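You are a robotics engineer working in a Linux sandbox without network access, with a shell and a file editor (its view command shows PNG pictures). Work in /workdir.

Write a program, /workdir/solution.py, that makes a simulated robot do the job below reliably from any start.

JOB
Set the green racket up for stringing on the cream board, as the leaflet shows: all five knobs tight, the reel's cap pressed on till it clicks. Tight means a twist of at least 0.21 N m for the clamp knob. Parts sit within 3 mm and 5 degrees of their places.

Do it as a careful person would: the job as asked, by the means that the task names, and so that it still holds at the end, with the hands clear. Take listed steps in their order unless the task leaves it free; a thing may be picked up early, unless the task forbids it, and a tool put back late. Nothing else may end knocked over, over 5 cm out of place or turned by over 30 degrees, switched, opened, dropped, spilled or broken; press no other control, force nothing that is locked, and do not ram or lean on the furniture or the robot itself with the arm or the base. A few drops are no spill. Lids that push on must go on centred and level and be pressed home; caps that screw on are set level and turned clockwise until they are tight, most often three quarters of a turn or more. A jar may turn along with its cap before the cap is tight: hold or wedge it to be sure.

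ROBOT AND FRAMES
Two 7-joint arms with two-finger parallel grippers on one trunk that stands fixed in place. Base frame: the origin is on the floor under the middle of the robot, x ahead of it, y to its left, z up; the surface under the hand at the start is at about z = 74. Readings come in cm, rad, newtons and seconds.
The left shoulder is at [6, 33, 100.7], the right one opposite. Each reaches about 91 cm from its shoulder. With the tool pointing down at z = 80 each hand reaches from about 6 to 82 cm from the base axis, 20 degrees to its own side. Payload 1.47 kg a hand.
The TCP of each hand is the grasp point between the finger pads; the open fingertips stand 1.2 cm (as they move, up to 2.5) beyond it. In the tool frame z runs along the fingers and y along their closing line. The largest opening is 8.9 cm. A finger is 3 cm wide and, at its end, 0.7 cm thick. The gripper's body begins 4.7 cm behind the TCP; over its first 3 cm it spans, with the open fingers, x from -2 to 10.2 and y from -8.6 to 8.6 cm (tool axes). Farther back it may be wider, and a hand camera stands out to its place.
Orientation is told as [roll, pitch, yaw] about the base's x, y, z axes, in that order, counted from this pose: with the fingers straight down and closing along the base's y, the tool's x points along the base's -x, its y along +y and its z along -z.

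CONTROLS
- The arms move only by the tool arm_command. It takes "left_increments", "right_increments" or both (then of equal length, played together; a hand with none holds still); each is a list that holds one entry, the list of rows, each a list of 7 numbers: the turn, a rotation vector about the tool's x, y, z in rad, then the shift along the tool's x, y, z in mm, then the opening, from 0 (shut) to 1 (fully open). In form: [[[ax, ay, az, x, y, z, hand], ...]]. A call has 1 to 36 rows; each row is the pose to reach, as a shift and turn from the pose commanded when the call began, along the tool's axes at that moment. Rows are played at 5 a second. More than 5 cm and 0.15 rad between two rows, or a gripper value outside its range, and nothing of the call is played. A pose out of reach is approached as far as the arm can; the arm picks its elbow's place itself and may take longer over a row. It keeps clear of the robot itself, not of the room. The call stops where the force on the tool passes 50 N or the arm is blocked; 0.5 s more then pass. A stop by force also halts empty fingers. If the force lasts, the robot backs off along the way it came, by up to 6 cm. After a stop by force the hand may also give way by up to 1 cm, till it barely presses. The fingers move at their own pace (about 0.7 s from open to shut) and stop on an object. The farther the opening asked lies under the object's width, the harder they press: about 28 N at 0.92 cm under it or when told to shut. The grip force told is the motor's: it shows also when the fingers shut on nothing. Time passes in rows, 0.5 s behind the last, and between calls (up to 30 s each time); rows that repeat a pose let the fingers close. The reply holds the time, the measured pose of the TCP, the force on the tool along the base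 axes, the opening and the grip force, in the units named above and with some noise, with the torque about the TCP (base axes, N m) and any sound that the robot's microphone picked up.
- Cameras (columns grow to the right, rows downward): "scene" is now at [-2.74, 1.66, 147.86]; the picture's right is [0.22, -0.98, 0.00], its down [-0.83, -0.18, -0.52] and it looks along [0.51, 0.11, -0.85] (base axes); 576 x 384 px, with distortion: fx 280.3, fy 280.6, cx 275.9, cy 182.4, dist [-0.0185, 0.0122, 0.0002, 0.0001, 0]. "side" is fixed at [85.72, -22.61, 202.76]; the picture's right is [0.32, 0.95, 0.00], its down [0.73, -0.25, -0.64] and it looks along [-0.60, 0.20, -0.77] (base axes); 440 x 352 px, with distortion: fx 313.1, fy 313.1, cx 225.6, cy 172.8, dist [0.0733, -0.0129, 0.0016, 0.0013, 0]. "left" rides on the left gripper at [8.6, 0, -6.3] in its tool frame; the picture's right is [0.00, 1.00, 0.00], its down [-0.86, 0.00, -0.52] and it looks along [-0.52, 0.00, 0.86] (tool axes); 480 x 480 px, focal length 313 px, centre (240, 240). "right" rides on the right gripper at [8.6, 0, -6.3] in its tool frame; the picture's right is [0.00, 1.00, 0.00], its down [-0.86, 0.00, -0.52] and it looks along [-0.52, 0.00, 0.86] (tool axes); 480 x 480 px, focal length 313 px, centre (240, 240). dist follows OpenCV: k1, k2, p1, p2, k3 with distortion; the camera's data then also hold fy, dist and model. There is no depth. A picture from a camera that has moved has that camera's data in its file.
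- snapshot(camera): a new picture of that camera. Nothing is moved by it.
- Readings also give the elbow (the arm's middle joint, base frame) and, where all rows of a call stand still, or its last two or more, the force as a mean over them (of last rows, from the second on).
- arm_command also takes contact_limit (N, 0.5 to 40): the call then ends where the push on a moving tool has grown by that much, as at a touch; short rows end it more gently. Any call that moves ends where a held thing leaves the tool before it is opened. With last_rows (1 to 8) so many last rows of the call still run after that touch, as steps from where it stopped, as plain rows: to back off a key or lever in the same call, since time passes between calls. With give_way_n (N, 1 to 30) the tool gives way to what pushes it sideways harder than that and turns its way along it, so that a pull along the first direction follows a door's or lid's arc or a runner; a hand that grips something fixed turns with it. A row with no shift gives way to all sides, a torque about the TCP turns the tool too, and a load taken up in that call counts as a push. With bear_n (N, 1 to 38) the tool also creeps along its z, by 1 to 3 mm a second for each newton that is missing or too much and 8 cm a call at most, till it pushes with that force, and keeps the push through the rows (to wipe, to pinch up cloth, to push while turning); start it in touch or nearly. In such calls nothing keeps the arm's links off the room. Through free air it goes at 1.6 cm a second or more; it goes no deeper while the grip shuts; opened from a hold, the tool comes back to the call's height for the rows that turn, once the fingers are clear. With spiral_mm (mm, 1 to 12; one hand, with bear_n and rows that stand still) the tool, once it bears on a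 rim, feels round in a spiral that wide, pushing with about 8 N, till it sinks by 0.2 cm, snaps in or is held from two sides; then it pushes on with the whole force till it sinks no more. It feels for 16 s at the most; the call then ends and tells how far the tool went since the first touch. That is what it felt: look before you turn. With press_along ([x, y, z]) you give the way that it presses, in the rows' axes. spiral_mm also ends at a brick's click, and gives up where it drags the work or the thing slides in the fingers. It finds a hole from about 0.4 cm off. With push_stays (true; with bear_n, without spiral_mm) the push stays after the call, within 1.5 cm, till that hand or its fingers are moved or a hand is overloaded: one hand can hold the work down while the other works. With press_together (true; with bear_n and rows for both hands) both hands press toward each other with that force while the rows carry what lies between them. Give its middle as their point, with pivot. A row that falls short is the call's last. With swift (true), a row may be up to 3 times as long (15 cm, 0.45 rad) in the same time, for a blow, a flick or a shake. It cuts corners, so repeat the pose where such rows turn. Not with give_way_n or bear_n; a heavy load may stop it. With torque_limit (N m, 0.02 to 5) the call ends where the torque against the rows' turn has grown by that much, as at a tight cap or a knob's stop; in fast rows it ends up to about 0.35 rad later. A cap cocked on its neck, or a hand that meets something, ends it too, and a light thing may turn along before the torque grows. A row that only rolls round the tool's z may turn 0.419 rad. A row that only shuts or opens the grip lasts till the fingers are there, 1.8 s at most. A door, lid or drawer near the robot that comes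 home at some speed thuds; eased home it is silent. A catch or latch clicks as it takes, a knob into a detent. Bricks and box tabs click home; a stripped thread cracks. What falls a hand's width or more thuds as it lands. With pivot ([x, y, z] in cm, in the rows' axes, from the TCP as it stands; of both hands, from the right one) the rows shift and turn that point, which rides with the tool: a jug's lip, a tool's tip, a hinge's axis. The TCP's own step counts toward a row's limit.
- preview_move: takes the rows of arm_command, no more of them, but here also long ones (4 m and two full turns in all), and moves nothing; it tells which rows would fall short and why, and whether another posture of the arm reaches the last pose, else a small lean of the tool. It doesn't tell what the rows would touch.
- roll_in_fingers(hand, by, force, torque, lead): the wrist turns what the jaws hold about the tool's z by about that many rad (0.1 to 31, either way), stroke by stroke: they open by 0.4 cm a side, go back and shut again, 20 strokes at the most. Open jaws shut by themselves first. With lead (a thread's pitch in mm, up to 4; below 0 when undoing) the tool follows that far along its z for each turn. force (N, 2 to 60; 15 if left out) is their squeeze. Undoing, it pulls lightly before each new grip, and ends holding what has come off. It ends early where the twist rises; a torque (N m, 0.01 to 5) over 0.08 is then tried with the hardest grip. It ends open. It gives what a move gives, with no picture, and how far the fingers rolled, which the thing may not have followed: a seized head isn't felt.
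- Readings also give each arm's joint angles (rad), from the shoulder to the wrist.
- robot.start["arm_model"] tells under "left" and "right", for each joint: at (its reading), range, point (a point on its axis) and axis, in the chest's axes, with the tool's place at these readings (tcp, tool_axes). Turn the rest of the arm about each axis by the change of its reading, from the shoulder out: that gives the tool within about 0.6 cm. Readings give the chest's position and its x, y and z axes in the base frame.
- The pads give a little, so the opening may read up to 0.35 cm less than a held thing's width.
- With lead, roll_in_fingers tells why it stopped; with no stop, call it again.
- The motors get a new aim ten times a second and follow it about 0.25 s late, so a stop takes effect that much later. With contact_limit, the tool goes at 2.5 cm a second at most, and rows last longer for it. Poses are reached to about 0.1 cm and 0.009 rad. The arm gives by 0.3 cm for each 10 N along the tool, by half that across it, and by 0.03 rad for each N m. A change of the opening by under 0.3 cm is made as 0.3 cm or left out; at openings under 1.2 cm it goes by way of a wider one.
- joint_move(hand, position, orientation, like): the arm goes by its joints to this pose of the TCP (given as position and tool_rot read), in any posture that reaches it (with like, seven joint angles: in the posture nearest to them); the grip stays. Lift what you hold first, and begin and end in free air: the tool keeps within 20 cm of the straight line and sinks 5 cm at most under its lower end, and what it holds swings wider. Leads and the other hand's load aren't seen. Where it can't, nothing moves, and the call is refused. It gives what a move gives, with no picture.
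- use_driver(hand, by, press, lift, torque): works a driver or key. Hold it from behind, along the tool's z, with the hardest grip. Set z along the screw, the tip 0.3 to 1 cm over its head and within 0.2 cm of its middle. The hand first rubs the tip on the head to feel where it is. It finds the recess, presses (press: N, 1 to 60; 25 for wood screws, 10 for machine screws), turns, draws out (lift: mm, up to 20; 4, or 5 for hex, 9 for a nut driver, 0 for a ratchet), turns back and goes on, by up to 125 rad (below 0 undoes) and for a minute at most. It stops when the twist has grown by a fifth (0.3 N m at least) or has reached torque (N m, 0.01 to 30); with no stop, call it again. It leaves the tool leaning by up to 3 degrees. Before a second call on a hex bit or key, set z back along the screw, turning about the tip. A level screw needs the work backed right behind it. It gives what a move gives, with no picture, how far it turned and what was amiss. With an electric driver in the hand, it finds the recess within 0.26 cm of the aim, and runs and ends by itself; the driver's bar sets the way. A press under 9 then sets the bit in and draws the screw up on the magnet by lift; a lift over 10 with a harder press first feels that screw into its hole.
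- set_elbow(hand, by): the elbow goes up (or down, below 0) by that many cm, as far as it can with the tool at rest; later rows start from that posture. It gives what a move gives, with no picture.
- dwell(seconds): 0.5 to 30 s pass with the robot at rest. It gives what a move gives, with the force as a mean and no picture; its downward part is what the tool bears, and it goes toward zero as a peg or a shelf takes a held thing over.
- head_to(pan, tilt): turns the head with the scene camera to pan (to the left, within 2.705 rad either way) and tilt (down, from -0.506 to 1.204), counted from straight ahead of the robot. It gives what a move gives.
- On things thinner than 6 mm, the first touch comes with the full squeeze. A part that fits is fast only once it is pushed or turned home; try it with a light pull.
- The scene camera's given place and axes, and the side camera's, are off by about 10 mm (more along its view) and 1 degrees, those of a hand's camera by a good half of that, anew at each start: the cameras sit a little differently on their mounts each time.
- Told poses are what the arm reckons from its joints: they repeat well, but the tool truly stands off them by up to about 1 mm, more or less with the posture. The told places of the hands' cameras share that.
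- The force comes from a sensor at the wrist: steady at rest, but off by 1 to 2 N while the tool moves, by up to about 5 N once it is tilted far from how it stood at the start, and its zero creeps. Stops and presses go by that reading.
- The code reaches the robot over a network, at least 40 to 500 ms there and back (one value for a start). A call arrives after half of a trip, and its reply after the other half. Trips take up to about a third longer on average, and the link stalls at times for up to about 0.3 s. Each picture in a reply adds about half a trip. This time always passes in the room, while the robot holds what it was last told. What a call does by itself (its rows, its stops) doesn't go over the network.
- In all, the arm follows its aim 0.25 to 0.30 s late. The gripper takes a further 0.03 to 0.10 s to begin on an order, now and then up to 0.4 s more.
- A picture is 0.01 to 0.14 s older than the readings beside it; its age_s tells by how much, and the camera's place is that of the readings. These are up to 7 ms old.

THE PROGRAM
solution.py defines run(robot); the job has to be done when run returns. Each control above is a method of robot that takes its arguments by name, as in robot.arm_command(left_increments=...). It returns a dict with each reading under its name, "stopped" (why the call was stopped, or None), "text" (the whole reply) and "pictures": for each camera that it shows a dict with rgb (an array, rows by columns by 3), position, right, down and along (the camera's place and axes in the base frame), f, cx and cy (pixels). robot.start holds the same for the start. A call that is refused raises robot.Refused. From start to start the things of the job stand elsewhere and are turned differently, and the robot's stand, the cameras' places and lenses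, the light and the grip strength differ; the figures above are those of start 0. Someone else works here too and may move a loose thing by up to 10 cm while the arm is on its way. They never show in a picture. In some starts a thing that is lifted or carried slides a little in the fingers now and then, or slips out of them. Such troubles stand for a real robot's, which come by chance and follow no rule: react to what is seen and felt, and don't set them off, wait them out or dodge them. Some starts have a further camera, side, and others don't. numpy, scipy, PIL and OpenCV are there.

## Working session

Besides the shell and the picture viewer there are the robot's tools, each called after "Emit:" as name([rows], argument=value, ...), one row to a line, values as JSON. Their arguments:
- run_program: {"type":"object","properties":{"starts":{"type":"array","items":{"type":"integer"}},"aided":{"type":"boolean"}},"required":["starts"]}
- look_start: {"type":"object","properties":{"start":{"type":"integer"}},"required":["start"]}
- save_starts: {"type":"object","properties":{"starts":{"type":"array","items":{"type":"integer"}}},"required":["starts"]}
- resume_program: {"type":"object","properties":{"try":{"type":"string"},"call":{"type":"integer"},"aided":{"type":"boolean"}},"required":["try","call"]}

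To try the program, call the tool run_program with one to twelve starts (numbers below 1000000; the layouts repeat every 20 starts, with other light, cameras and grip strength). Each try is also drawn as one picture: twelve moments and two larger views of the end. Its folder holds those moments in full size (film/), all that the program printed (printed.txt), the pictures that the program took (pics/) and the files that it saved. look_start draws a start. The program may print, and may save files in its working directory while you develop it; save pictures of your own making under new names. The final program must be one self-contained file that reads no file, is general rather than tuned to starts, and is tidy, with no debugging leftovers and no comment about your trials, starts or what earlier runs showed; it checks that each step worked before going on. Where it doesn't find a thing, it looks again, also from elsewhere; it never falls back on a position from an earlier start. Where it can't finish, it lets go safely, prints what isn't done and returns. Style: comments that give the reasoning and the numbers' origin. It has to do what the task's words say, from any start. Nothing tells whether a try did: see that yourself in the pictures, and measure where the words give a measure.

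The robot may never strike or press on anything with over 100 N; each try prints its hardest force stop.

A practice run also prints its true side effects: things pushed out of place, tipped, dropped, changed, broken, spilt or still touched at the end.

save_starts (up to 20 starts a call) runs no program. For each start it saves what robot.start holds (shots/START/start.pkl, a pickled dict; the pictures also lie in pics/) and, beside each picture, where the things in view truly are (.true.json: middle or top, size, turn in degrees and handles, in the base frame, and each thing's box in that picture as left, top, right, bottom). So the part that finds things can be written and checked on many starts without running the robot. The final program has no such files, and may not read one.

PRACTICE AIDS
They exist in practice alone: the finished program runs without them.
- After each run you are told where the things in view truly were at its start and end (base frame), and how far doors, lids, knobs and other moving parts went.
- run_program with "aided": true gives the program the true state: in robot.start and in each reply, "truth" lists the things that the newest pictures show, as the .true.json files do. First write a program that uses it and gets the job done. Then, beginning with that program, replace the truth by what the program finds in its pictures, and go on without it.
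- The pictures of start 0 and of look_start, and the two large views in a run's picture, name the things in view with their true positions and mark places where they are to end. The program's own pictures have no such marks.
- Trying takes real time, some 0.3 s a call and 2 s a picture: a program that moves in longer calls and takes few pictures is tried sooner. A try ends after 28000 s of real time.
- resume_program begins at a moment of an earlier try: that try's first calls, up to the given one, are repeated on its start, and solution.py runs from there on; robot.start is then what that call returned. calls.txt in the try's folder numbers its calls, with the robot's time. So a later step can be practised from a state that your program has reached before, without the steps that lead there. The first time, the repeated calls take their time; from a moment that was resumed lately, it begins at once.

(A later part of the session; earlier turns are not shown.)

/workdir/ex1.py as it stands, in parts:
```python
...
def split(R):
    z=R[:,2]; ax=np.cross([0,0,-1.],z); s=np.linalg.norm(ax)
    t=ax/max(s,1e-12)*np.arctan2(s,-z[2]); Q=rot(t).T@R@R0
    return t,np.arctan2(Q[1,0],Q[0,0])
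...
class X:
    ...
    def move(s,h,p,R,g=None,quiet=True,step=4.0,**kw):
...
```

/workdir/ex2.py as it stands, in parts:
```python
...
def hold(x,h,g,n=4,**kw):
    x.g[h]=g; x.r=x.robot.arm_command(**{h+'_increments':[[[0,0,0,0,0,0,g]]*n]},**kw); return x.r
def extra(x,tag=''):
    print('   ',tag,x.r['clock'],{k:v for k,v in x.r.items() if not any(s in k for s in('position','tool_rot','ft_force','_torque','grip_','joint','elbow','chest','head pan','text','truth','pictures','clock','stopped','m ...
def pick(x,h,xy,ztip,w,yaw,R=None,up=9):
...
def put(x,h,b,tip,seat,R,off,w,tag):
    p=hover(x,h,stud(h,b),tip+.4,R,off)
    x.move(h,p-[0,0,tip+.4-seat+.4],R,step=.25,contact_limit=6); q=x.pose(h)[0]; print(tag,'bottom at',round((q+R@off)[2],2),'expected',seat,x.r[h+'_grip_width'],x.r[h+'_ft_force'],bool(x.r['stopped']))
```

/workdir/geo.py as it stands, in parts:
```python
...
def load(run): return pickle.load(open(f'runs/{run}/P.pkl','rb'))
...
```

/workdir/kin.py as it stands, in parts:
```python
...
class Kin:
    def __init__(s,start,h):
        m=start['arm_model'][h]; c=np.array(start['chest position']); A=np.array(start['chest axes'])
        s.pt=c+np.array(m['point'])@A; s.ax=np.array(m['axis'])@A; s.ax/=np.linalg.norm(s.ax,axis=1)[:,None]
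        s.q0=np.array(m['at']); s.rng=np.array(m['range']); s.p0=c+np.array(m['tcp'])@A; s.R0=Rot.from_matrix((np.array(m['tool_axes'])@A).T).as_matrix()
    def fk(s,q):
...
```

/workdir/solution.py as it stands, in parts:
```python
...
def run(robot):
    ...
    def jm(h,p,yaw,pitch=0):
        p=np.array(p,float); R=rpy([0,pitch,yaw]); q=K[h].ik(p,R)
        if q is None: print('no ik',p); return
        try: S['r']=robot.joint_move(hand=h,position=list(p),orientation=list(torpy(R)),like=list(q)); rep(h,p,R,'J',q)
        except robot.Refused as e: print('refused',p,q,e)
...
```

View /workdir/v/a.png

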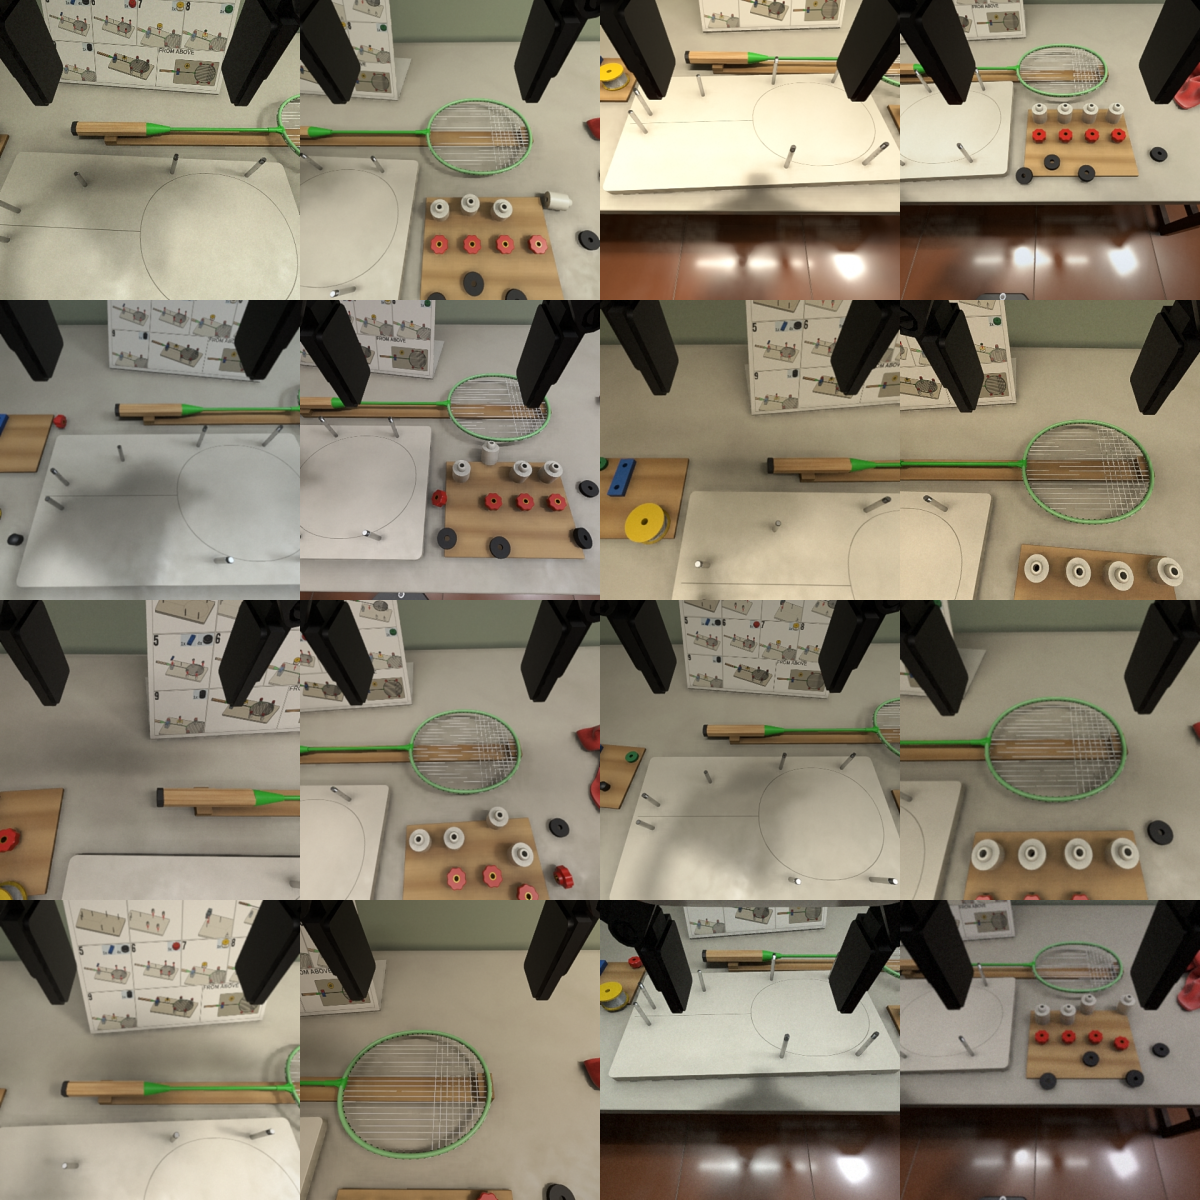

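```bash
cd /workdir && python3 - <<'E'
import pickle,numpy as np
from kin import *
P=pickle.load(open('runs/005_start0/P.pkl','rb')); A=[];B=[]
for n,p in P.items():
    if 'pose' not in p: continue
    C=np.array([p['right'],p['down'],p['along']]).T; A.append(p['pose'][1].T@C); B.append(p['pose'][1].T@(p['position']-p['pose'][0]))
M=np.mean(A,0); print(M.round(4),np.arctan2(-M[0,2],M[2,2]),np.mean(B,0),np.std(B,0))
print({k:v for k,v in p.items() if k not in('rgb','truth')})
E
mkdir -p src && cat > src/10_base.py <<'E'
"""Sets the racket up for stringing on the board, in the order of the leaflet.

Lengths are in cm and angles in rad. A pose is a 4 x 4 matrix into the base frame. All seeing is
done with the two hand cameras: each is first calibrated on the outline printed on the board, and
the parts are then found by fitting their shapes to the edges in several pictures.
"""
import itertools

import cv2
import numpy as np
from scipy.optimize import least_squares
from scipy.spatial.transform import Rotation

UP = np.array([0.0, 0.0, 1.0])


class Trouble(Exception):
    """A step did not work as planned; the caller may look again and repeat it."""


# ---------------------------------------------------------------------------------- poses

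def shift(x=0.0, y=0.0, z=0.0):
    pose = np.eye(4)
    pose[:3, 3] = x, y, z
    return pose


def turn(x=0.0, y=0.0, z=0.0):
    """The pose that turns by this rotation vector."""
    pose = np.eye(4)
    pose[:3, :3] = cv2.Rodrigues(np.array([x, y, z], float))[0]
    return pose


def inverse(pose):
    return np.linalg.inv(pose)


def apply(pose, points):
    return np.asarray(points, float) @ pose[:3, :3].T + pose[:3, 3]


def rotation_vector(pose):
    return Rotation.from_matrix(pose[:3, :3]).as_rotvec()


def placed(pose, point):
    """The same orientation at another place."""
    result = pose.copy()
    result[:3, 3] = point
    return result


def raised(pose, height):
    return shift(z=height) @ pose


def gap(first, second):
    """The distance and the angle between two poses."""
    between = inverse(first) @ second
    return np.linalg.norm(between[:3, 3]), np.linalg.norm(rotation_vector(between))


def blend(first, second, share):
    between = inverse(first) @ second
    return first @ shift(*(between[:3, 3] * share)) @ turn(*(rotation_vector(between) * share))


def tilt(pose):
    return np.arccos(np.clip(pose[2, 2], -1, 1))


def heading(vector):
    return np.arctan2(vector[1], vector[0])


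def wrap(angle):
    return (angle + np.pi) % (2 * np.pi) - np.pi


def unit(vectors):
    return vectors / np.maximum(np.linalg.norm(vectors, axis=-1, keepdims=True), 1e-9)


def grid(*axes):
    """All combinations of the values along these axes, one in each row."""
    return np.stack(np.meshgrid(*axes, indexing="ij"), -1).reshape(-1, len(axes))


def span(low, high, step):
    return np.linspace(low, high, int(np.ceil(abs(high - low) / step - 1e-6)) + 1)
E
cat > src/20_arm.py <<'E'


# ------------------------------------------------------------------------------- the arms

FULL_OPENING = 8.9
POINTING_DOWN = np.diag([-1.0, 1.0, -1.0, 1.0])     # the tool's pose at roll = pitch = yaw = 0
ROW_SHIFT, ROW_TURN, MOST_ROWS = 4.5, 0.14, 36      # a little under the limits of arm_command


def tip_reach(opening):
    """How far the fingertips stand beyond the TCP: they swing on parallel links 5.5 long."""
    return np.sqrt(5.5 ** 2 - (opening / 2 - 0.9) ** 2) - 2.97


def hand_blocks(opening):
    """The hand as boxes (low corner, high corner) in the tool frame, with the spacing at which
    each is sampled. The sizes are from the data sheet and from pictures of the other hand."""
    inner, tip = opening / 2, tip_reach(opening)
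    knuckle = min(inner + 5.0, 8.7)
    finger = [((-1.5, inner, tip - 1.0), (1.5, inner + 0.7, tip), 0.25),
              ((-1.5, inner, tip - 4.0), (1.5, inner + 1.35, tip - 1.0), 0.35),
              ((-1.5, inner, -4.7), (1.5, inner + 2.6, tip - 4.0), 0.6),
              ((-1.5, inner + 2.6, -7.5), (1.5, knuckle, tip - 5.2), 0.8)]
    other = [((a[0], -b[1], a[2]), (b[0], -a[1], b[2]), step) for a, b, step in finger]
    return finger + other + [
        ((-2.8, -5.3, -7.7), (2.8, 5.3, -4.7), 0.8),        # palm
        ((-3.8, -5.3, -15.0), (3.8, 5.3, -7.7), 1.0),       # motor
        ((-5.9, -2.5, -12.0), (-3.3, 2.5, -8.2), 0.8),      # plug box
        ((7.8, -2.3, -9.7), (11.0, 2.3, -5.6), 0.8),        # camera
        ((-4.8, -4.8, -26.0), (4.8, 4.8, -15.0), 2.0)]      # wrist


def box_surface(low, high, step):
    points = grid(*(span(a, b, step) for a, b in zip(low, high)))
    return points[(np.isclose(points, low) | np.isclose(points, high)).any(1)]


@functools.lru_cache(maxsize=None)
def hand_points(opening):
    return np.vstack([box_surface(*block) for block in hand_blocks(opening)])


@functools.lru_cache(maxsize=None)
def hand_corners(opening):
    return np.vstack([grid(*zip(low, high)) for low, high, _ in hand_blocks(opening)])


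class Link:
    """The robot with its newest readings."""

    def __init__(self, robot):
        self.robot, self.readings = robot, robot.start

    def call(self, control, **arguments):
        try:
            self.readings = getattr(self.robot, control)(**arguments)
        except self.robot.Refused as refusal:
            raise Trouble(f"{control} was refused: {refusal}") from refusal
        return self.readings


class Arm:
    def __init__(self, link, side):
        self.link, self.side = link, side
        start = link.robot.start
        model, chest = start["arm_model"][side], np.eye(4)
        chest[:3, :3], chest[:3, 3] = np.transpose(start["chest axes"]), start["chest position"]
        self.pivots = apply(chest, model["point"])
        self.axes = unit(np.array(model["axis"]) @ chest[:3, :3].T)
        self.known_joints, self.limits = np.array(model["at"]), np.array(model["range"])
        self.known_pose = shift(*apply(chest, model["tcp"]))
        self.known_pose[:3, :3] = Rotation.from_matrix(
            chest[:3, :3] @ np.transpose(model["tool_axes"])).as_matrix()
        self.shoulder = self.pivots[0]
        self.opening = FULL_OPENING     # as last asked for
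        self.mount = CAMERA_MOUNT       # the camera in the tool frame
        self.board = None               # the board's pose as this arm reckons it

    def reading(self, name):
        return np.array(self.link.readings[f"{self.side}_{name}"])

    @property
    def pose(self):
        pose = shift(*self.reading("position"))
        pose[:3, :3] = Rotation.from_euler("xyz", self.reading("tool_rot")).as_matrix()
        return pose @ POINTING_DOWN

    @property
    def width(self):
        return float(self.reading("grip_width"))

    def forward(self, joints):
        """The tool's pose at these joint angles, with a point and the direction of each axis."""
        chain, pivots, axes = np.eye(4), [], []
        for pivot, axis, angle in zip(self.pivots, self.axes, joints - self.known_joints):
            pivots.append(apply(chain, pivot))
            axes.append(chain[:3, :3] @ axis)
            step = turn(*(axis * angle))
            step[:3, 3] = pivot - step[:3, :3] @ pivot
            chain = chain @ step
        return chain @ self.known_pose, np.array(pivots), np.array(axes)

    def posture(self, pose):
        """Joint angles for a pose, or None where it is not comfortably in reach.

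        The third joint is kept at zero: the elbow then stands above the line from shoulder to
        wrist, clear of the table and of the other arm."""
        wrist = apply(pose, (0, 0, -24.7)) - self.shoulder      # the tool is 24.7 from the wrist
        if not 19.5 < np.linalg.norm(wrist) < 72.0:             # links of 64.9 and 7.6, less a margin
            return None
        joints = np.array([self.axes[0, 2] * heading(wrist), 0.2, 0, 1.6, 0, 1.3, 0])
        now, _, axes = self.forward(joints)
        joints[6] = np.arctan2(np.cross(now[:3, 0], pose[:3, 0]) @ axes[6], now[:3, 0] @ pose[:3, 0])
        free = [0, 1, 3, 4, 5, 6]
        for _ in range(20):
            now, pivots, axes = self.forward(joints)
            error = np.r_[pose[:3, 3] - now[:3, 3], 20 * rotation_vector(pose @ now.T * TURN_ONLY)]
            if np.linalg.norm(error) < 0.03:
                joints[6] = wrap(joints[6])
                inside = (joints > self.limits[:, 0] + 0.12) & (joints < self.limits[:, 1] - 0.12)
                # The elbow is straight at 0.4 and the wrist at 0: both are singular there.
                return joints if inside.all() and joints[3] > 0.72 and joints[5] > 0.3 else None
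            slope = np.c_[np.cross(axes, now[:3, 3] - pivots), 20 * axes][free]
            step = np.linalg.solve(slope @ slope.T + 0.3 * np.eye(6), slope @ error)
            joints[free] += step * min(1.0, 0.5 / np.abs(step).max())
        return None

    def play(self, poses, openings=None, **options):
        """Plays rows that lead through these poses, and returns the reply."""
        back = inverse(self.pose)
        openings = [self.opening] * len(poses) if openings is None else openings
        rows = [[*map(float, rotation_vector(back @ pose)), *map(float, 10 * (back @ pose)[:3, 3]),
                 float(min(opening / FULL_OPENING, 1.0))] for pose, opening in zip(poses, openings)]
        self.opening = openings[-1]
        return self.link.call("arm_command", **{f"{self.side}_increments": [rows]}, **options)

    def line(self, goal, step=ROW_SHIFT, **options):
        """Moves straight towards the goal. Tells whether something stopped the move."""
        start = self.pose
        distance, angle = gap(start, goal)
        count = int(max(min(distance / step, MOST_ROWS - 1), angle / ROW_TURN)) + 1
        poses = [blend(start, goal, (i + 1) / count) for i in range(count)]
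        return self.play(poses, **options)["stopped"] is not None

    def glide(self, goal, step=ROW_SHIFT):
        """A straight move through free air, which has to arrive."""
        if gap(self.pose, goal)[0] < 0.15 and gap(self.pose, goal)[1] < 0.01:
            return
        for _ in range(2):
            if self.line(goal, step):
                break
            distance, angle = gap(self.pose, goal)
            if distance < 0.5 and angle < 0.03:
                return
        raise Trouble(f"the {self.side} arm was held up on its way")

    def settle(self, goal, within=0.04):
        """Friction in the joints leaves the tool up to 1 mm short: small steps take that out."""
        self.glide(goal)
        for _ in range(4):
            error = goal[:3, 3] - self.pose[:3, 3]
            if np.hypot(*error[:2]) < within and abs(error[2]) < 2 * within:
                return
            self.line(goal)

    def swing(self, goal, joints):
        """A move by the joints, which also puts the elbow back in its place."""
        angles = Rotation.from_matrix((goal @ POINTING_DOWN)[:3, :3]).as_euler("xyz")
        reply = self.link.call("joint_move", hand=self.side, position=goal[:3, 3].tolist(),
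                               orientation=angles.tolist(), like=joints.tolist())
        distance, angle = gap(self.pose, goal)
        if reply["stopped"] or distance > 1.0 or angle > 0.05:
            raise Trouble(f"the {self.side} arm was held up on its way")

    def set_fingers(self, opening):
        """The first row lasts till the fingers are there; the second lets the grip firm up."""
        self.play([self.pose] * 2, [opening] * 2)

    def rest(self):
        """Stands still for a moment, after which force and torque read true."""
        self.link.call("dwell", seconds=0.5)

    def picture(self):
        self.rest()
        return View(self, self.link.robot.snapshot(camera=self.side)["pictures"][self.side])
E
sed -i 's/^import itertools/import functools\nimport itertools/' src/10_base.py
python3 - <<'E'
import re
s=open('/workdir/src/20_arm.py').read()
s=s.replace("""            error = np.r_[pose[:3, 3] - now[:3, 3], 20 * rotation_vector(pose @ now.T * TURN_ONLY)]
""","""            error = np.r_[pose[:3, 3] - now[:3, 3], 20 * rotation_vector(pose @ inverse(now))]
""")
open('/workdir/src/20_arm.py','w').write(s)
E
```

```text
[[-7.000e-04 -8.558e-01 -5.173e-01]
 [ 1.000e+00 -6.000e-04 -4.000e-04]
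 [ 1.000e-04 -5.173e-01  8.558e-01]] 0.5436973175767245 [ 8.61004617 -0.0199807  -6.30523741] [0.0513915  0.05949933 0.02232076]
{'position': array([37.3 , 21.84, 91.97]), 'right': array([-0.0072,  1.    ,  0.0018]), 'down': array([0.5231, 0.0022, 0.8523]), 'along': array([ 0.8523,  0.007 , -0.5231]), 'f': 313.4, 'cx': 240.0, 'cy': 240.0, 'age_s': 0.127, 'hand': 'left', 'pose': (array([47.75, 21.92, 90.33]), array([[-0.88881316, -0.00791636,  0.45820137],
       [-0.00622179,  0.99996709,  0.00520751],
       [-0.45822751,  0.00177767, -0.88883316]])), 'w': 8.88, 'q': [1.651, -0.963, -1.246, 2.569, -1.463, 1.045, -1.85]}
```

```bash
cd /workdir && cat > src/15_view.py <<'E'


# --------------------------------------------------------------------------- the cameras

# From the data sheet: the camera sits beside the fingers and leans 0.5437 towards them.
CAMERA_MOUNT = shift(8.6, 0, -6.3) @ turn(y=-0.5437) @ turn(z=np.pi / 2)


def sample(image, pixels):
    """The image's values at these (column, row) positions, which may have any shape."""
    shape = pixels.shape[:-1]
    flat = pixels.reshape(-1, 2).astype(np.float32)
    count, width = len(flat), 1024          # remap takes no more than 32767 in a row or column
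    flat = np.vstack([flat, np.zeros((width - count % width, 2), np.float32)]).reshape(-1, width, 2)
    values = cv2.remap(image, flat, None, cv2.INTER_LINEAR)
    return values.reshape(-1, *image.shape[2:])[:count].reshape(shape + image.shape[2:])


def grown(mask, pixels):
    disc = cv2.getStructuringElement(cv2.MORPH_ELLIPSE, (2 * pixels + 1,) * 2)
    return cv2.dilate(mask.astype(np.uint8), disc) > 0


class View:
    """A picture of a hand camera, and where it was taken from."""

    def __init__(self, arm, picture):
        self.rgb, self.focal = picture["rgb"], picture["f"]
        self.centre = np.array([picture["cx"], picture["cy"]]) - 0.5    # to pixel indices
        # The picture's axes are told more finely than the tool's angles. The place is taken from
        # the TCP's reading, so that what is seen lies in the frame in which the arm is steered.
        told = np.eye(4)
        axes = np.transpose([picture["right"], picture["down"], picture["along"]])
        told[:3, :3] = Rotation.from_matrix(axes).as_matrix()
        self.tool = placed(told @ inverse(CAMERA_MOUNT), arm.pose[:3, 3])
        self.camera = self.tool @ arm.mount
        self.opening = min(arm.width, FULL_OPENING)

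    @property
    def eye(self):
        return self.camera[:3, 3]

    def project(self, points):
        local = (points - self.eye) @ self.camera[:3, :3]
        return local[..., :2] / np.maximum(local[..., 2:], 1e-3) * self.focal + self.centre

    def rays(self, pixels):
        flat = (np.asarray(pixels, float) - self.centre) / self.focal
        return unit(np.concatenate([flat, np.ones_like(flat[..., :1])], -1) @ self.camera[:3, :3].T)

    def on_level(self, pixels, height):
        rays = self.rays(pixels)
        return self.eye + rays * (height - self.eye[2]) / np.minimum(rays[..., 2:], -1e-3)

    def across(self, points, tangents):
        """The pixels of points on an edge, and the edge's normals in the picture."""
        pixels = self.project(points)
        along = unit(self.project(points + 1e-3 * tangents) - pixels)
        return pixels, along[:, ::-1] * (1, -1)

    @functools.cached_property
    def free(self):
        """1 where the picture shows the room, 0 at its border and on the camera's own fingers."""
        mask = np.zeros(self.rgb.shape[:2], np.uint8)
        for low, high, _ in hand_blocks(self.opening)[:8]:
            corners = self.project(apply(self.tool, grid(*zip(low, high))))
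            cv2.fillConvexPoly(mask, cv2.convexHull(np.clip(corners, -4e3, 4e3).astype(np.int32)), 1)
        mask[[0, -1]] = mask[:, [0, -1]] = 1
        return (~grown(mask, 5)).astype(np.float32)

    @functools.cached_property
    def balanced(self):
        """The colours as shares of those of the table and the board, which fill most of any
        picture. This takes out the exposure and the colour cast."""
        colours = cv2.GaussianBlur(self.rgb, (0, 0), 0.7).astype(np.float32)
        some = colours[::4, ::4][self.free[::4, ::4] > 0]
        pale = some[some.min(1) >= np.percentile(some.min(1), 65)]
        return colours / np.maximum(np.median(pale, axis=0), 1)

    @functools.cached_property
    def hsv(self):
        return cv2.cvtColor(self.balanced, cv2.COLOR_RGB2HSV)

    @functools.cached_property
    def print_lines(self):
        """How much darker than its surroundings a pixel is, within pale areas only."""
        grey = np.log(self.rgb.astype(np.float32).mean(2) + 8)
        ridges = cv2.GaussianBlur(grey, (0, 0), 3) - cv2.GaussianBlur(grey, (0, 0), 0.7)
        smooth = cv2.medianBlur(self.hsv, 5)
        return ridges * self.free * ~grown((smooth[..., 1] > 0.25) | (smooth[..., 2] < 0.35), 4)
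E
cat > src/30_board.py <<'E'


# ------------------------------------------------------------------------------ the board
# All sizes of the board and the parts were measured in calibrated pictures from several sides.
# The board's frame has its origin on its top, in the middle of the printed outline of the racket's
# head; y points along the printed line of the shaft.

TABLE_ABOUT = 74.0          # from the robot's description; the fit to the board refines it
BOARD_THICKNESS = 2.1
BOARD_EXTENT = (-13.5, -14.3), (13.5, 36.7)
HEAD_STUDS = [(10.4, 6.82), (10.4, -6.82), (-10.4, 6.82), (-10.4, -6.82)]
CLAMP_STUD, GUIDE_STUD, SPINDLE = (2.2, 32.25), (-2.2, 32.25), (7.2, 22.25)
STUD_TOPS = {**dict.fromkeys(HEAD_STUDS + [CLAMP_STUD], 6.5), GUIDE_STUD: 5.8, SPINDLE: 5.15}
STUD_RADIUS = 0.4


def head_outline(angles, grow=0.0):
    """The racket's head, and its outline on the board: a superellipse."""
    cos, sin = np.cos(angles), np.sin(angles)
    radius = (np.abs(cos / (10.5 + grow)) ** 2.124 + np.abs(sin / (11.955 + grow)) ** 2.124) ** (-1 / 2.124)
    return np.c_[radius * cos, radius * sin, np.zeros_like(angles)]


def printed_lines():
    """Points on the board's print, with their tangents."""
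    angles = np.linspace(0, 2 * np.pi, 180, endpoint=False)
    shaft = grid([0.0], span(13, 35, 0.45), [0.0])
    return (np.vstack([head_outline(angles), shaft]),
            np.vstack([unit(head_outline(angles + 1e-3) - head_outline(angles)), 0 * shaft + (0, 1, 0)]))


PRINT, PRINT_TANGENTS = printed_lines()


def spot_board(view, height):
    """The pose at which the print best matches the thin dark lines of one picture."""
    step, xs, ys = 0.2, span(5, 100, 0.2), span(-60, 80, 0.2)
    level = grid(xs, ys, [height]).reshape(len(xs), len(ys), 3)
    lines = sample(cv2.dilate(view.print_lines, np.ones((2, 2))), view.project(level))
    lines = cv2.GaussianBlur(np.clip(lines - 0.02, 0, 0.06), (0, 0), 2)
    best = -1, None
    for yaw in span(-0.6, 0.6, 0.03):
        cells = np.round(apply(turn(z=yaw), PRINT)[:, :2] / step).astype(int)
        low = cells.min(0)
        stencil = np.zeros(np.ptp(cells, axis=0) + 1, np.float32)
        stencil[tuple((cells - low).T)] = 1
        match = cv2.filter2D(lines, -1, stencil, anchor=(int(-low[1]), int(-low[0])),
                             borderType=cv2.BORDER_CONSTANT)
        row, column = np.unravel_index(match.argmax(), match.shape)
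        if match[row, column] > best[0]:
            best = match[row, column], shift(xs[row], ys[column], height) @ turn(z=yaw)
    return best[1]


def match_print(view, board, radius):
    """Looks across each printed line, `radius` pixels each way, for its darkest place.
    Gives which points were found, their normals and pixels, and the share of the print they are."""
    pixels, normals = view.across(apply(board, PRINT), PRINT_TANGENTS @ board[:3, :3].T)
    offsets = span(-radius, radius, 0.25)
    probes = pixels[:, None] + normals[:, None] * offsets[:, None]
    along = normals[:, None, ::-1] * (1, -1)
    depth = np.mean([sample(view.print_lines, probes + k * along) for k in range(-2, 3)], axis=0)
    peak = offsets[depth.argmax(1)]
    found = (depth.max(1) > 0.025) & (np.abs(peak) < radius) & (sample(view.free, pixels) > 0.9)
    weights = np.maximum(depth - 0.5 * depth.max(1)[:, None], 0) * (np.abs(offsets - peak[:, None]) < 1.6)
    middle = weights @ offsets / (weights.sum(1) + 1e-9)
    return found, normals[found], (pixels + normals * middle[:, None])[found]


def fit_board(views, board, mount, free_mount):
    """Fits the board's pose, and if asked the camera's mount, to the print in these pictures.
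    Gives both, and the share of the print that lies where the fit says, averaged over them."""
    def unpack(values):
        return (board @ shift(*values[:3]) @ turn(z=values[3]),
                mount @ shift(*values[4:7]) @ turn(*values[7:10]))

    def misfit(values):
        pose, seat = unpack(values)
        points, errors = apply(pose, PRINT), []
        for view, offset, (found, normals, pixels) in zip(views, values[10:].reshape(-1, 3), matches):
            view.camera = shift(*offset) @ view.tool @ seat
            errors.append(((view.project(points[found]) - pixels) * normals).sum(1))
        return np.concatenate(errors + [values * stiffness])

    # The mount is told to about 0.6 and 0.01; each reading of the arm is good to about 0.03.
    stiffness = np.r_[0, 0, 0.1 if free_mount else 30, 0,
                      np.repeat([0.2, 5], 3) * (1 if free_mount else 1e4), [10] * 3 * len(views)]
    values = np.zeros(len(stiffness))
    for radius in (24, 16, 8, 4, 2, 2):
        pose, seat = unpack(values)
        for view, offset in zip(views, values[10:].reshape(-1, 3)):
            view.camera = shift(*offset) @ view.tool @ seat
        matches = [match_print(view, pose, radius) for view in views]
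        values = least_squares(misfit, values, loss="cauchy" if radius > 4 else "soft_l1",
                               f_scale=radius / 6, x_scale="jac", max_nfev=15).x
    pose, seat = unpack(values)
    for view in views:
        view.camera = view.tool @ seat
    return pose, seat, np.mean([found.mean() for found, _, _ in matches])
E
cat > build.py <<'E'
import glob,sys
# build.py [dev files...]: concatenates src/ (and development add-ons) into solution.py
s=''.join(open(f).read() for f in sorted(glob.glob('src/*.py')))
open('lib.py','w').write(s)
for f in sys.argv[1:]: s+='\n\n'+open(f).read()
open('solution.py','w').write(s); compile(s,'solution.py','exec')
E
python3 build.py && cat > t1.py <<'E'
from lib import *
import pickle,time
T=pickle.load(open('truth.pkl','rb'))
class Rb: pass
for s in range(20):
    r=Rb(); r.start=pickle.load(open(f'shots/{s}/start.pkl','rb')); L=Link(r); a=Arm(L,'left'); v=View(a,r.start['pictures']['left'])
    t=time.time(); b=spot_board(v,76.1); b,m,sh=fit_board([v],b,a.mount,False)
    tb=[t for t in T[s] if 'board' in t[0]][0]
    print(s,np.round(apply(b,(0,11.2,0))[:2]-tb[1][:2],1),round(np.degrees(heading(b[:3,0]))-tb[2]-90,1),round(sh,2),round(time.time()-t,2),np.round(a.posture(a.pose@turn(z=1)),2) if s==0 else '')
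E
python3 t1.py
```

```text
0 [53.2  1.2] -34.5 0.44 1.16 [ 0.31 -0.39  0.    2.24 -0.    1.29  2.45]
1 [ 0.1 -0.2] -0.8 0.83 1.44 
2 [30.5  3.4] 27.9 0.28 1.0 
3 [50.2  8.2] -22.7 0.44 0.86 
4 [48.9 -8.4] -38.5 0.36 0.94 
5 [41.9 -4.7] 12.3 0.26 0.9 
6 [43.2  1.3] -35.7 0.48 0.9 
7 [74.5 12.8] 1.7 0.45 0.94 
8 [37.5 18.9] 2.5 0.4 0.99 
9 [62.3 15. ] 1.1 0.47 0.75 
10 [53.6  8.1] -30.8 0.45 0.8 
11 [ 0.9 -0.3] 0.7 0.96 0.81 
12 [49.6  6.4] -20.4 0.42 0.87 
13 [52.1  5. ] -35.6 0.4 0.88 
14 [35.2 -8.4] -9.1 0.26 0.69 
15 [1.4 0.3] -0.5 0.98 0.61 
16 [35.9  2.6] 28.9 0.3 0.68 
17 [56.8  2. ] -20.0 0.43 0.69 
18 [54.7  5.2] -26.5 0.44 0.92 
19 [ 30.  -19.5] 6.4 0.28 0.84 
```

```bash
cd /workdir && python3 - <<'E'
s=open('src/30_board.py').read()
s=s.replace("""    lines = cv2.GaussianBlur(np.clip(lines - 0.02, 0, 0.06), (0, 0), 2)
""","""    lines = np.clip(lines - 0.02, 0, 0.06) * (unit(view.eye - level)[..., 2] > 0.5)
    # Only lone lines count, so that the leaflet's print and the strings do not match.
    lines = cv2.GaussianBlur(lines, (0, 0), 2) - 1.5 * cv2.GaussianBlur(lines, (0, 0), 8)
""")
open('src/30_board.py','w').write(s)
E
python3 build.py && python3 t1.py
```

```text
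0 [-0.1  0.6] 0.6 0.73 1.78 [ 0.31 -0.39  0.    2.24 -0.    1.29  2.45]
1 [ 0.1 -0.2] -0.8 0.83 0.89 
2 [ 0.7 -0.2] 0.3 0.94 1.6 
3 [-0.2  0.3] 0.0 0.98 1.43 
4 [-0.5 -0.6] -0.3 0.7 0.8 
5 [ 33.7 -13.6] -8.0 0.24 1.3 
6 [ 0.3 -0.4] 0.5 1.0 1.16 
7 [ 13.9 -10.6] 0.3 0.23 0.86 
8 [0.3 0.4] 0.2 0.67 0.86 
9 [62.3 15. ] 1.1 0.47 0.82 
10 [0.6 0.1] 0.2 0.65 0.73 
11 [ 0.9 -0.3] 0.7 0.96 0.7 
12 [0.  0.8] 0.1 1.0 0.66 
13 [ 1.2 -0.1] 0.1 0.99 0.64 
14 [0.8 0.1] -0.0 0.7 0.6 
15 [1.4 0.3] -0.5 0.98 0.78 
16 [0.2 0. ] -0.5 0.78 0.77 
17 [ 36.2 -26.3] 4.7 0.23 0.81 
18 [-0.1 -0.3] 0.3 0.77 0.76 
19 [ -73.4 1970.6] -0.3 0.0 0.79 
```

```bash
cd /workdir && python3 - <<'E'
s=open('src/30_board.py').read()
s=s.replace("np.r_[0, 0, 0.1 if free_mount else 30, 0,","np.r_[0.1, 0.1, 0.1 if free_mount else 30, 1,")
open('src/30_board.py','w').write(s)
E
cat > dev_collect.py <<'E'
import os, pickle, sys, time
LOG=open('log.txt','w')
def log(*a): print(*a,file=LOG,flush=True)
def viewpoint(target, distance, azimuth, slant):
    tool = turn(z=azimuth + np.pi) @ turn(y=0.40 - slant) @ POINTING_DOWN
    eye = np.add(target, distance * np.array([np.sin(slant) * np.cos(azimuth), np.sin(slant) * np.sin(azimuth), np.cos(slant)]))
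    return placed(tool, eye - tool[:3, :3] @ CAMERA_MOUNT[:3, 3])
class D:
    def __init__(s,robot):
        s.link=Link(robot); s.A={h:Arm(s.link,h) for h in('left','right')}; s.board=None; s.P={}; s.truth=[]
    def low(s,arm,T): return apply(T,hand_corners(round(arm.opening,1)))[:,2].min()
    def ok(s,arm,T):
        if arm.posture(T) is None: return False
        P=apply(T,hand_corners(8.9))
        if s.board is not None:
            Q=apply(inverse(s.board),P)
            if ((Q[:,0]>28)&(Q[:,1]>-14)&(Q[:,1]<42)).any(): return False
        return np.hypot(P[:,0]-6,abs(P[:,1])-33).min()>10
    def travel(s,arm,T,safe=87):
        if s.low(arm,arm.pose)<safe-.5: arm.glide(raised(arm.pose,safe-s.low(arm,arm.pose)))
        U=raised(T,max(0,safe-s.low(arm,T))); q=arm.posture(U)
        if q is None: raise Trouble('reach')
        q0=arm.reading('joint angles'); z=min(s.low(arm,arm.forward(q0+(q-q0)*k)[0]) for k in span(0,1,.1))
        if z<safe-2: log('dip',round(z,1))
        arm.swing(U,q); arm.glide(T)
    def park(s,h): s.travel(s.A[h],shift(28,58 if h=='left' else -58,105)@turn(z=np.pi)@POINTING_DOWN)
    def snap(s,arm,name):
        v=arm.picture(); s.P[name]=dict(rgb=v.rgb,tool=v.tool,opening=v.opening,side=arm.side); s.truth+=s.link.readings.get('truth') or []; return v
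    def around(s,arm,target,distance,turns,slants,name):
        radial=heading(np.subtract(target,arm.shoulder)); plan=[]
        for a,sl in zip(turns,slants):
            for da,k in itertools.product((0,.3,-.3),(1,.6,.3)):
                T=viewpoint(target,distance,radial+a+da,sl*k)
                if s.ok(arm,T): plan.append(T); break
            else: log('no view',name,a)
        plan.sort(key=lambda T:arm.posture(T)[6],reverse=bool(arm.reading('joint angles')[6]>0)); V=[]
        for i,T in enumerate(plan):
            try: s.travel(arm,T); V.append(s.snap(arm,f'{name}{i}'))
            except Trouble as e: log(name,e,T[:3,3].round(1),arm.pose[:3,3].round(1))
        return V
    def save(s): pickle.dump(dict(P=s.P,truth=s.truth,board=s.boards,mount={h:a.mount for h,a in s.A.items()}),open('D.pkl','wb'))
    def calibrate(s,h):
        a=s.A[h]; V=s.around(a,s.board[:3,3],29,(-2.6,-1.6,-.5,.5,1.6,2.6),(.65,0,.6,0,.65,.1),h[0]+'b')
        s.board,a.mount,sh=fit_board(V,s.board,a.mount,True); s.boards[h]=s.board
        d=inverse(CAMERA_MOUNT)@a.mount; log(h,len(V),s.board[:3,3].round(3),round(heading(s.board[:3,0]),4),d[:3,3].round(2),rotation_vector(d).round(3),round(sh,2),s.link.readings['clock'])
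    def first(s):
        s.boards={}; s.park('right'); a=s.A['left']; s.travel(a,viewpoint((47,9,76),42,-.5,-.1)); v=s.snap(a,'first')
        s.board,_,sh=fit_board([v],spot_board(v,76.1),a.mount,False); log('first',s.board[:3,3].round(2),round(sh,2))
def collect(robot):
    d=D(robot); d.first(); SL=(.5,.5,.05,.5,.5); TU=(-2.4,-.9,0,.9,2.4)
    for h,c in (('left',(6,50,-1)),('right',(-1,-34,-1))):
        a=d.A[h]; d.calibrate(h); d.around(a,apply(d.board,c),36,TU,SL,h[0]+'s')
        d.around(a,apply(d.board,(19.5,-20 if h=='right' else 12,1)),32,(-2.3,0,2.3),(.55,.0,.55),h[0]+'r')
        seen=[]
        for t in list(d.truth):
            if 'board' in t['name'] or 'racket' in t['name'] or (t['centre'][1]>d.board[1,3])!=(h=='left') or any(np.linalg.norm(np.subtract(t['centre'],c))<1 for c in seen): continue
            if t['tilt']>5 or ('post' in t['name'] and t['centre'][2]<76.5):
                seen.append(t['centre']); d.around(a,t['centre'],21,(-2.1,0,2.1),(.5,.4,.5),f'{h[0]}c{len(seen)}_')
        d.park(h); d.save()
    print('done',d.link.readings['clock'])
E
cat > dev_phys.py <<'E'
def say(d,a,tag):
    r=d.link.readings; log(tag,r['clock'],a.pose[:3,3].round(2),'F',a.reading('ft_force'),'T',a.reading('torque'),'w',a.width,a.reading('grip_force'),(r['stopped'] or '')[:70],{k:v for k,v in r.items() if not any(s in k for s in('position','tool_rot','ft_force','_torque','grip_','joint','elbow','chest','head pan','text','truth','pictures','clock','stopped','mean force'))})
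def tool_at(xy,z,yaw,pitch,w):
    T=shift(xy[0],xy[1],z)@turn(z=yaw)@turn(y=pitch)@POINTING_DOWN; return T@shift(z=-tip_reach(w))
def pick(d,a,xy,base,h,w,yaw,pitch=0):
    T=tool_at(xy,base+h,yaw,pitch,w); a.set_fingers(w+1.6); d.travel(a,raised(T,1.2)); a.settle(raised(T,1.0)); a.line(T,.5,contact_limit=6); a.settle(T); a.set_fingers(0)
    return inverse(a.pose)@shift(xy[0],xy[1],base)@turn(z=yaw)
def put(d,a,stud,seat,held,yaw,tag,top=None):
    P=placed(turn(z=yaw),apply(d.board,(*stud,0))); top=STUD_TOPS[stud]; T=lambda z:raised(P,z)@inverse(held)
    d.travel(a,T(top+4)); d.snap(a,tag+'_hover'); a.settle(T(top+.4)); a.line(T(seat-.4),.25,contact_limit=6)
    z=lambda:(a.pose@held)[2,3]-d.board[2,3]
    say(d,a,f'{tag} bottom {z():.2f} seat {seat}'); return z,T
def let(d,a,w): a.set_fingers(w+1.2); a.glide(raised(a.pose,7))
def strokes(d,a,held,T,z,lean):
    # held: part in tool; turn clockwise seen from above
    axis=(a.pose@held)[:3,3].copy(); total=0
    def pose(yaw,zz): return placed(turn(z=yaw),(axis[0],axis[1],d.board[2,3]+zz))@inverse(held)
    def play(yaws,zs,ops,**kw):
        back=inverse(a.pose); y0=heading((a.pose@held)[:3,0]); rows=[]
        ax=back[:3,:3]@UP
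        for y,zz,o in zip(yaws,zs,ops):
            Q=back@pose(y,zz); v=rotation_vector(Q); want=ax*(y-yaws[0]+wrap(yaws[0]-y0))
            n=np.linalg.norm(v)
            if np.linalg.norm(want)>2.5: v=min((v/n*(n+2*np.pi*k) for k in(-1,0,1)),key=lambda u:np.linalg.norm(u-want))
            rows.append([*map(float,v),*map(float,10*Q[:3,3]),o/8.9])
        a.opening=ops[-1]; return d.link.call('arm_command',**{a.side+'_increments':[rows]},**kw)
    y0=heading((a.pose@held)[:3,0]); sweep=2.4 if lean else 2.8; zz=z(); st=.13 if lean else .2
    for i in range(30):
        n=int(sweep/st)+1; ys=y0-np.linspace(0,sweep,n+1)[1:]
        r=play(ys,zz-(y0-ys)*.125/6.283,[0]*n,torque_limit=.25,**({'bear_n':4} if i==0 else {}))
        got=(y0-heading((a.pose@held)[:3,0]))%6.283; total+=got; say(d,a,f'stroke {i} {total:.1f} z {z():.2f}')
        if i==0:
            zz=z(); a.line(raised(a.pose,.5),.1,contact_limit=4); say(d,a,f'pull z {z():.2f}'); a.settle(pose(y0-got,zz)); say(d,a,f'back z {z():.2f}')
        else: zz-=got*.125/6.283
        if r['stopped'] and i>3:
            a.rest(); say(d,a,'rest')
            y=y0-got
            for k in range(14):
                y-=.12; play([y],[zz],[0]); say(d,a,f'more {k}')
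            break
        a.set_fingers(4.1); n=int(got/st)+1; play(np.linspace(y0-got,y0,n+1)[1:],[zz]*n,[4.1]*n); a.set_fingers(0)
def physics(robot,variant):
    d=D(robot); d.first(); H=np.pi/2
    if variant==0:
        a=d.A['left']; d.calibrate('left')
        held=pick(d,a,(29.74,63.17),74,.8,5.8,H); z,T=put(d,a,SPINDLE,0,held,H,'reel'); let(d,a,5.8)
        held=pick(d,a,(47.37,57.22),74.8,.17,2.8,H); z,T=put(d,a,SPINDLE,3,held,H,'ring'); let(d,a,2.8)
        held=pick(d,a,(44.45,69.53),74.8,.3,1.8,H); z,T=put(d,a,SPINDLE,3.9,held,H,'cap')
        for f in (4,8,14,20,28,36):
            a.play([a.pose]*8,bear_n=f); say(d,a,f'bear {f} z {z():.2f}'); log(d.link.readings['text'][:300] if f==36 else '')
        d.snap(a,'cap_in'); let(d,a,1.8); p=apply(d.board,(*SPINDLE,4.5)); d.around(a,p,17,(-1.5,1.5),(.9,.9),'capv')
        a.set_fingers(0); d.travel(a,tool_at(p,d.board[2,3]+6.5,H,0,0)); a.line(raised(a.pose,-1.5),.2,contact_limit=5); say(d,a,'tip')
        for f in (10,20,30,38): a.play([a.pose]*8,bear_n=f); say(d,a,f'tip {f}')
        a.glide(raised(a.pose,6)); a.set_fingers(8.9); d.around(a,p,17,(1.5,),(.9,),'capw')
    if variant in(1,2):
        d.park('left'); a=d.A['right']; d.calibrate('right'); S=HEAD_STUDS[1]; lean=.25 if variant==2 else 0
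        held=pick(d,a,(38.3,-9.1),74.8,1.9,3.4,np.pi,lean); z,T=put(d,a,S,0,held,np.pi+.5,'post'); let(d,a,3.4)
        held=pick(d,a,(26.7,-14.9),74.8,.2+1.5*np.sin(lean),3.4,np.pi,lean); z,T=put(d,a,S,4.6,held,np.pi+.5,'pad'); let(d,a,3.4)
        held=pick(d,a,(32.5,-9.1),74.8,.6,3.1,np.pi,lean); z,T=put(d,a,S,6.0,held,np.pi+.5+1.3,'knob')
        strokes(d,a,held,T,z,lean); let(d,a,3.1); d.around(a,apply(d.board,(*S,5)),17,(-1.5,1.5),(.9,.9),'knobv')
    if variant==3:
        d.park('left'); a=d.A['right']; d.calibrate('right'); p=np.array([56.5,3.4-21.4+23,77.15])
        for roll,pitch in ((.45,0),(0,.5),(.35,.35)):
            T=shift(*p)@turn(y=-roll)@turn(z=-H)@turn(y=-pitch*0+0)@POINTING_DOWN
            T=shift(*p)@turn(y=-roll)@turn(z=-H)@turn(y=pitch)@POINTING_DOWN@shift(z=.78-tip_reach(.7))
            a.set_fingers(2.6); d.travel(a,raised(T,1.5)); a.line(T,.5,contact_limit=6); a.settle(T); a.set_fingers(0); say(d,a,'racket'); a.glide(raised(T,8),1); a.rest(); say(d,a,'up')
            log([ (t['centre'],t['yaw'],t['tilt'],t['size']) for t in d.link.robot.snapshot(camera='scene')['truth'] if 'racket' in t['name']]); d.snap(a,f'rk{roll}')
            a.glide(raised(T,1),1); a.line(raised(T,-.3),.25,contact_limit=4); say(d,a,'down'); let(d,a,1.4)
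    d.save(); print('done')
def run(robot):
    s=int(os.getcwd().split('start')[-1])
    if s%20==0: physics(robot,s//20)
    else: collect(robot)
E
python3 build.py dev_collect.py dev_phys.py
```

```text
(no output)
```

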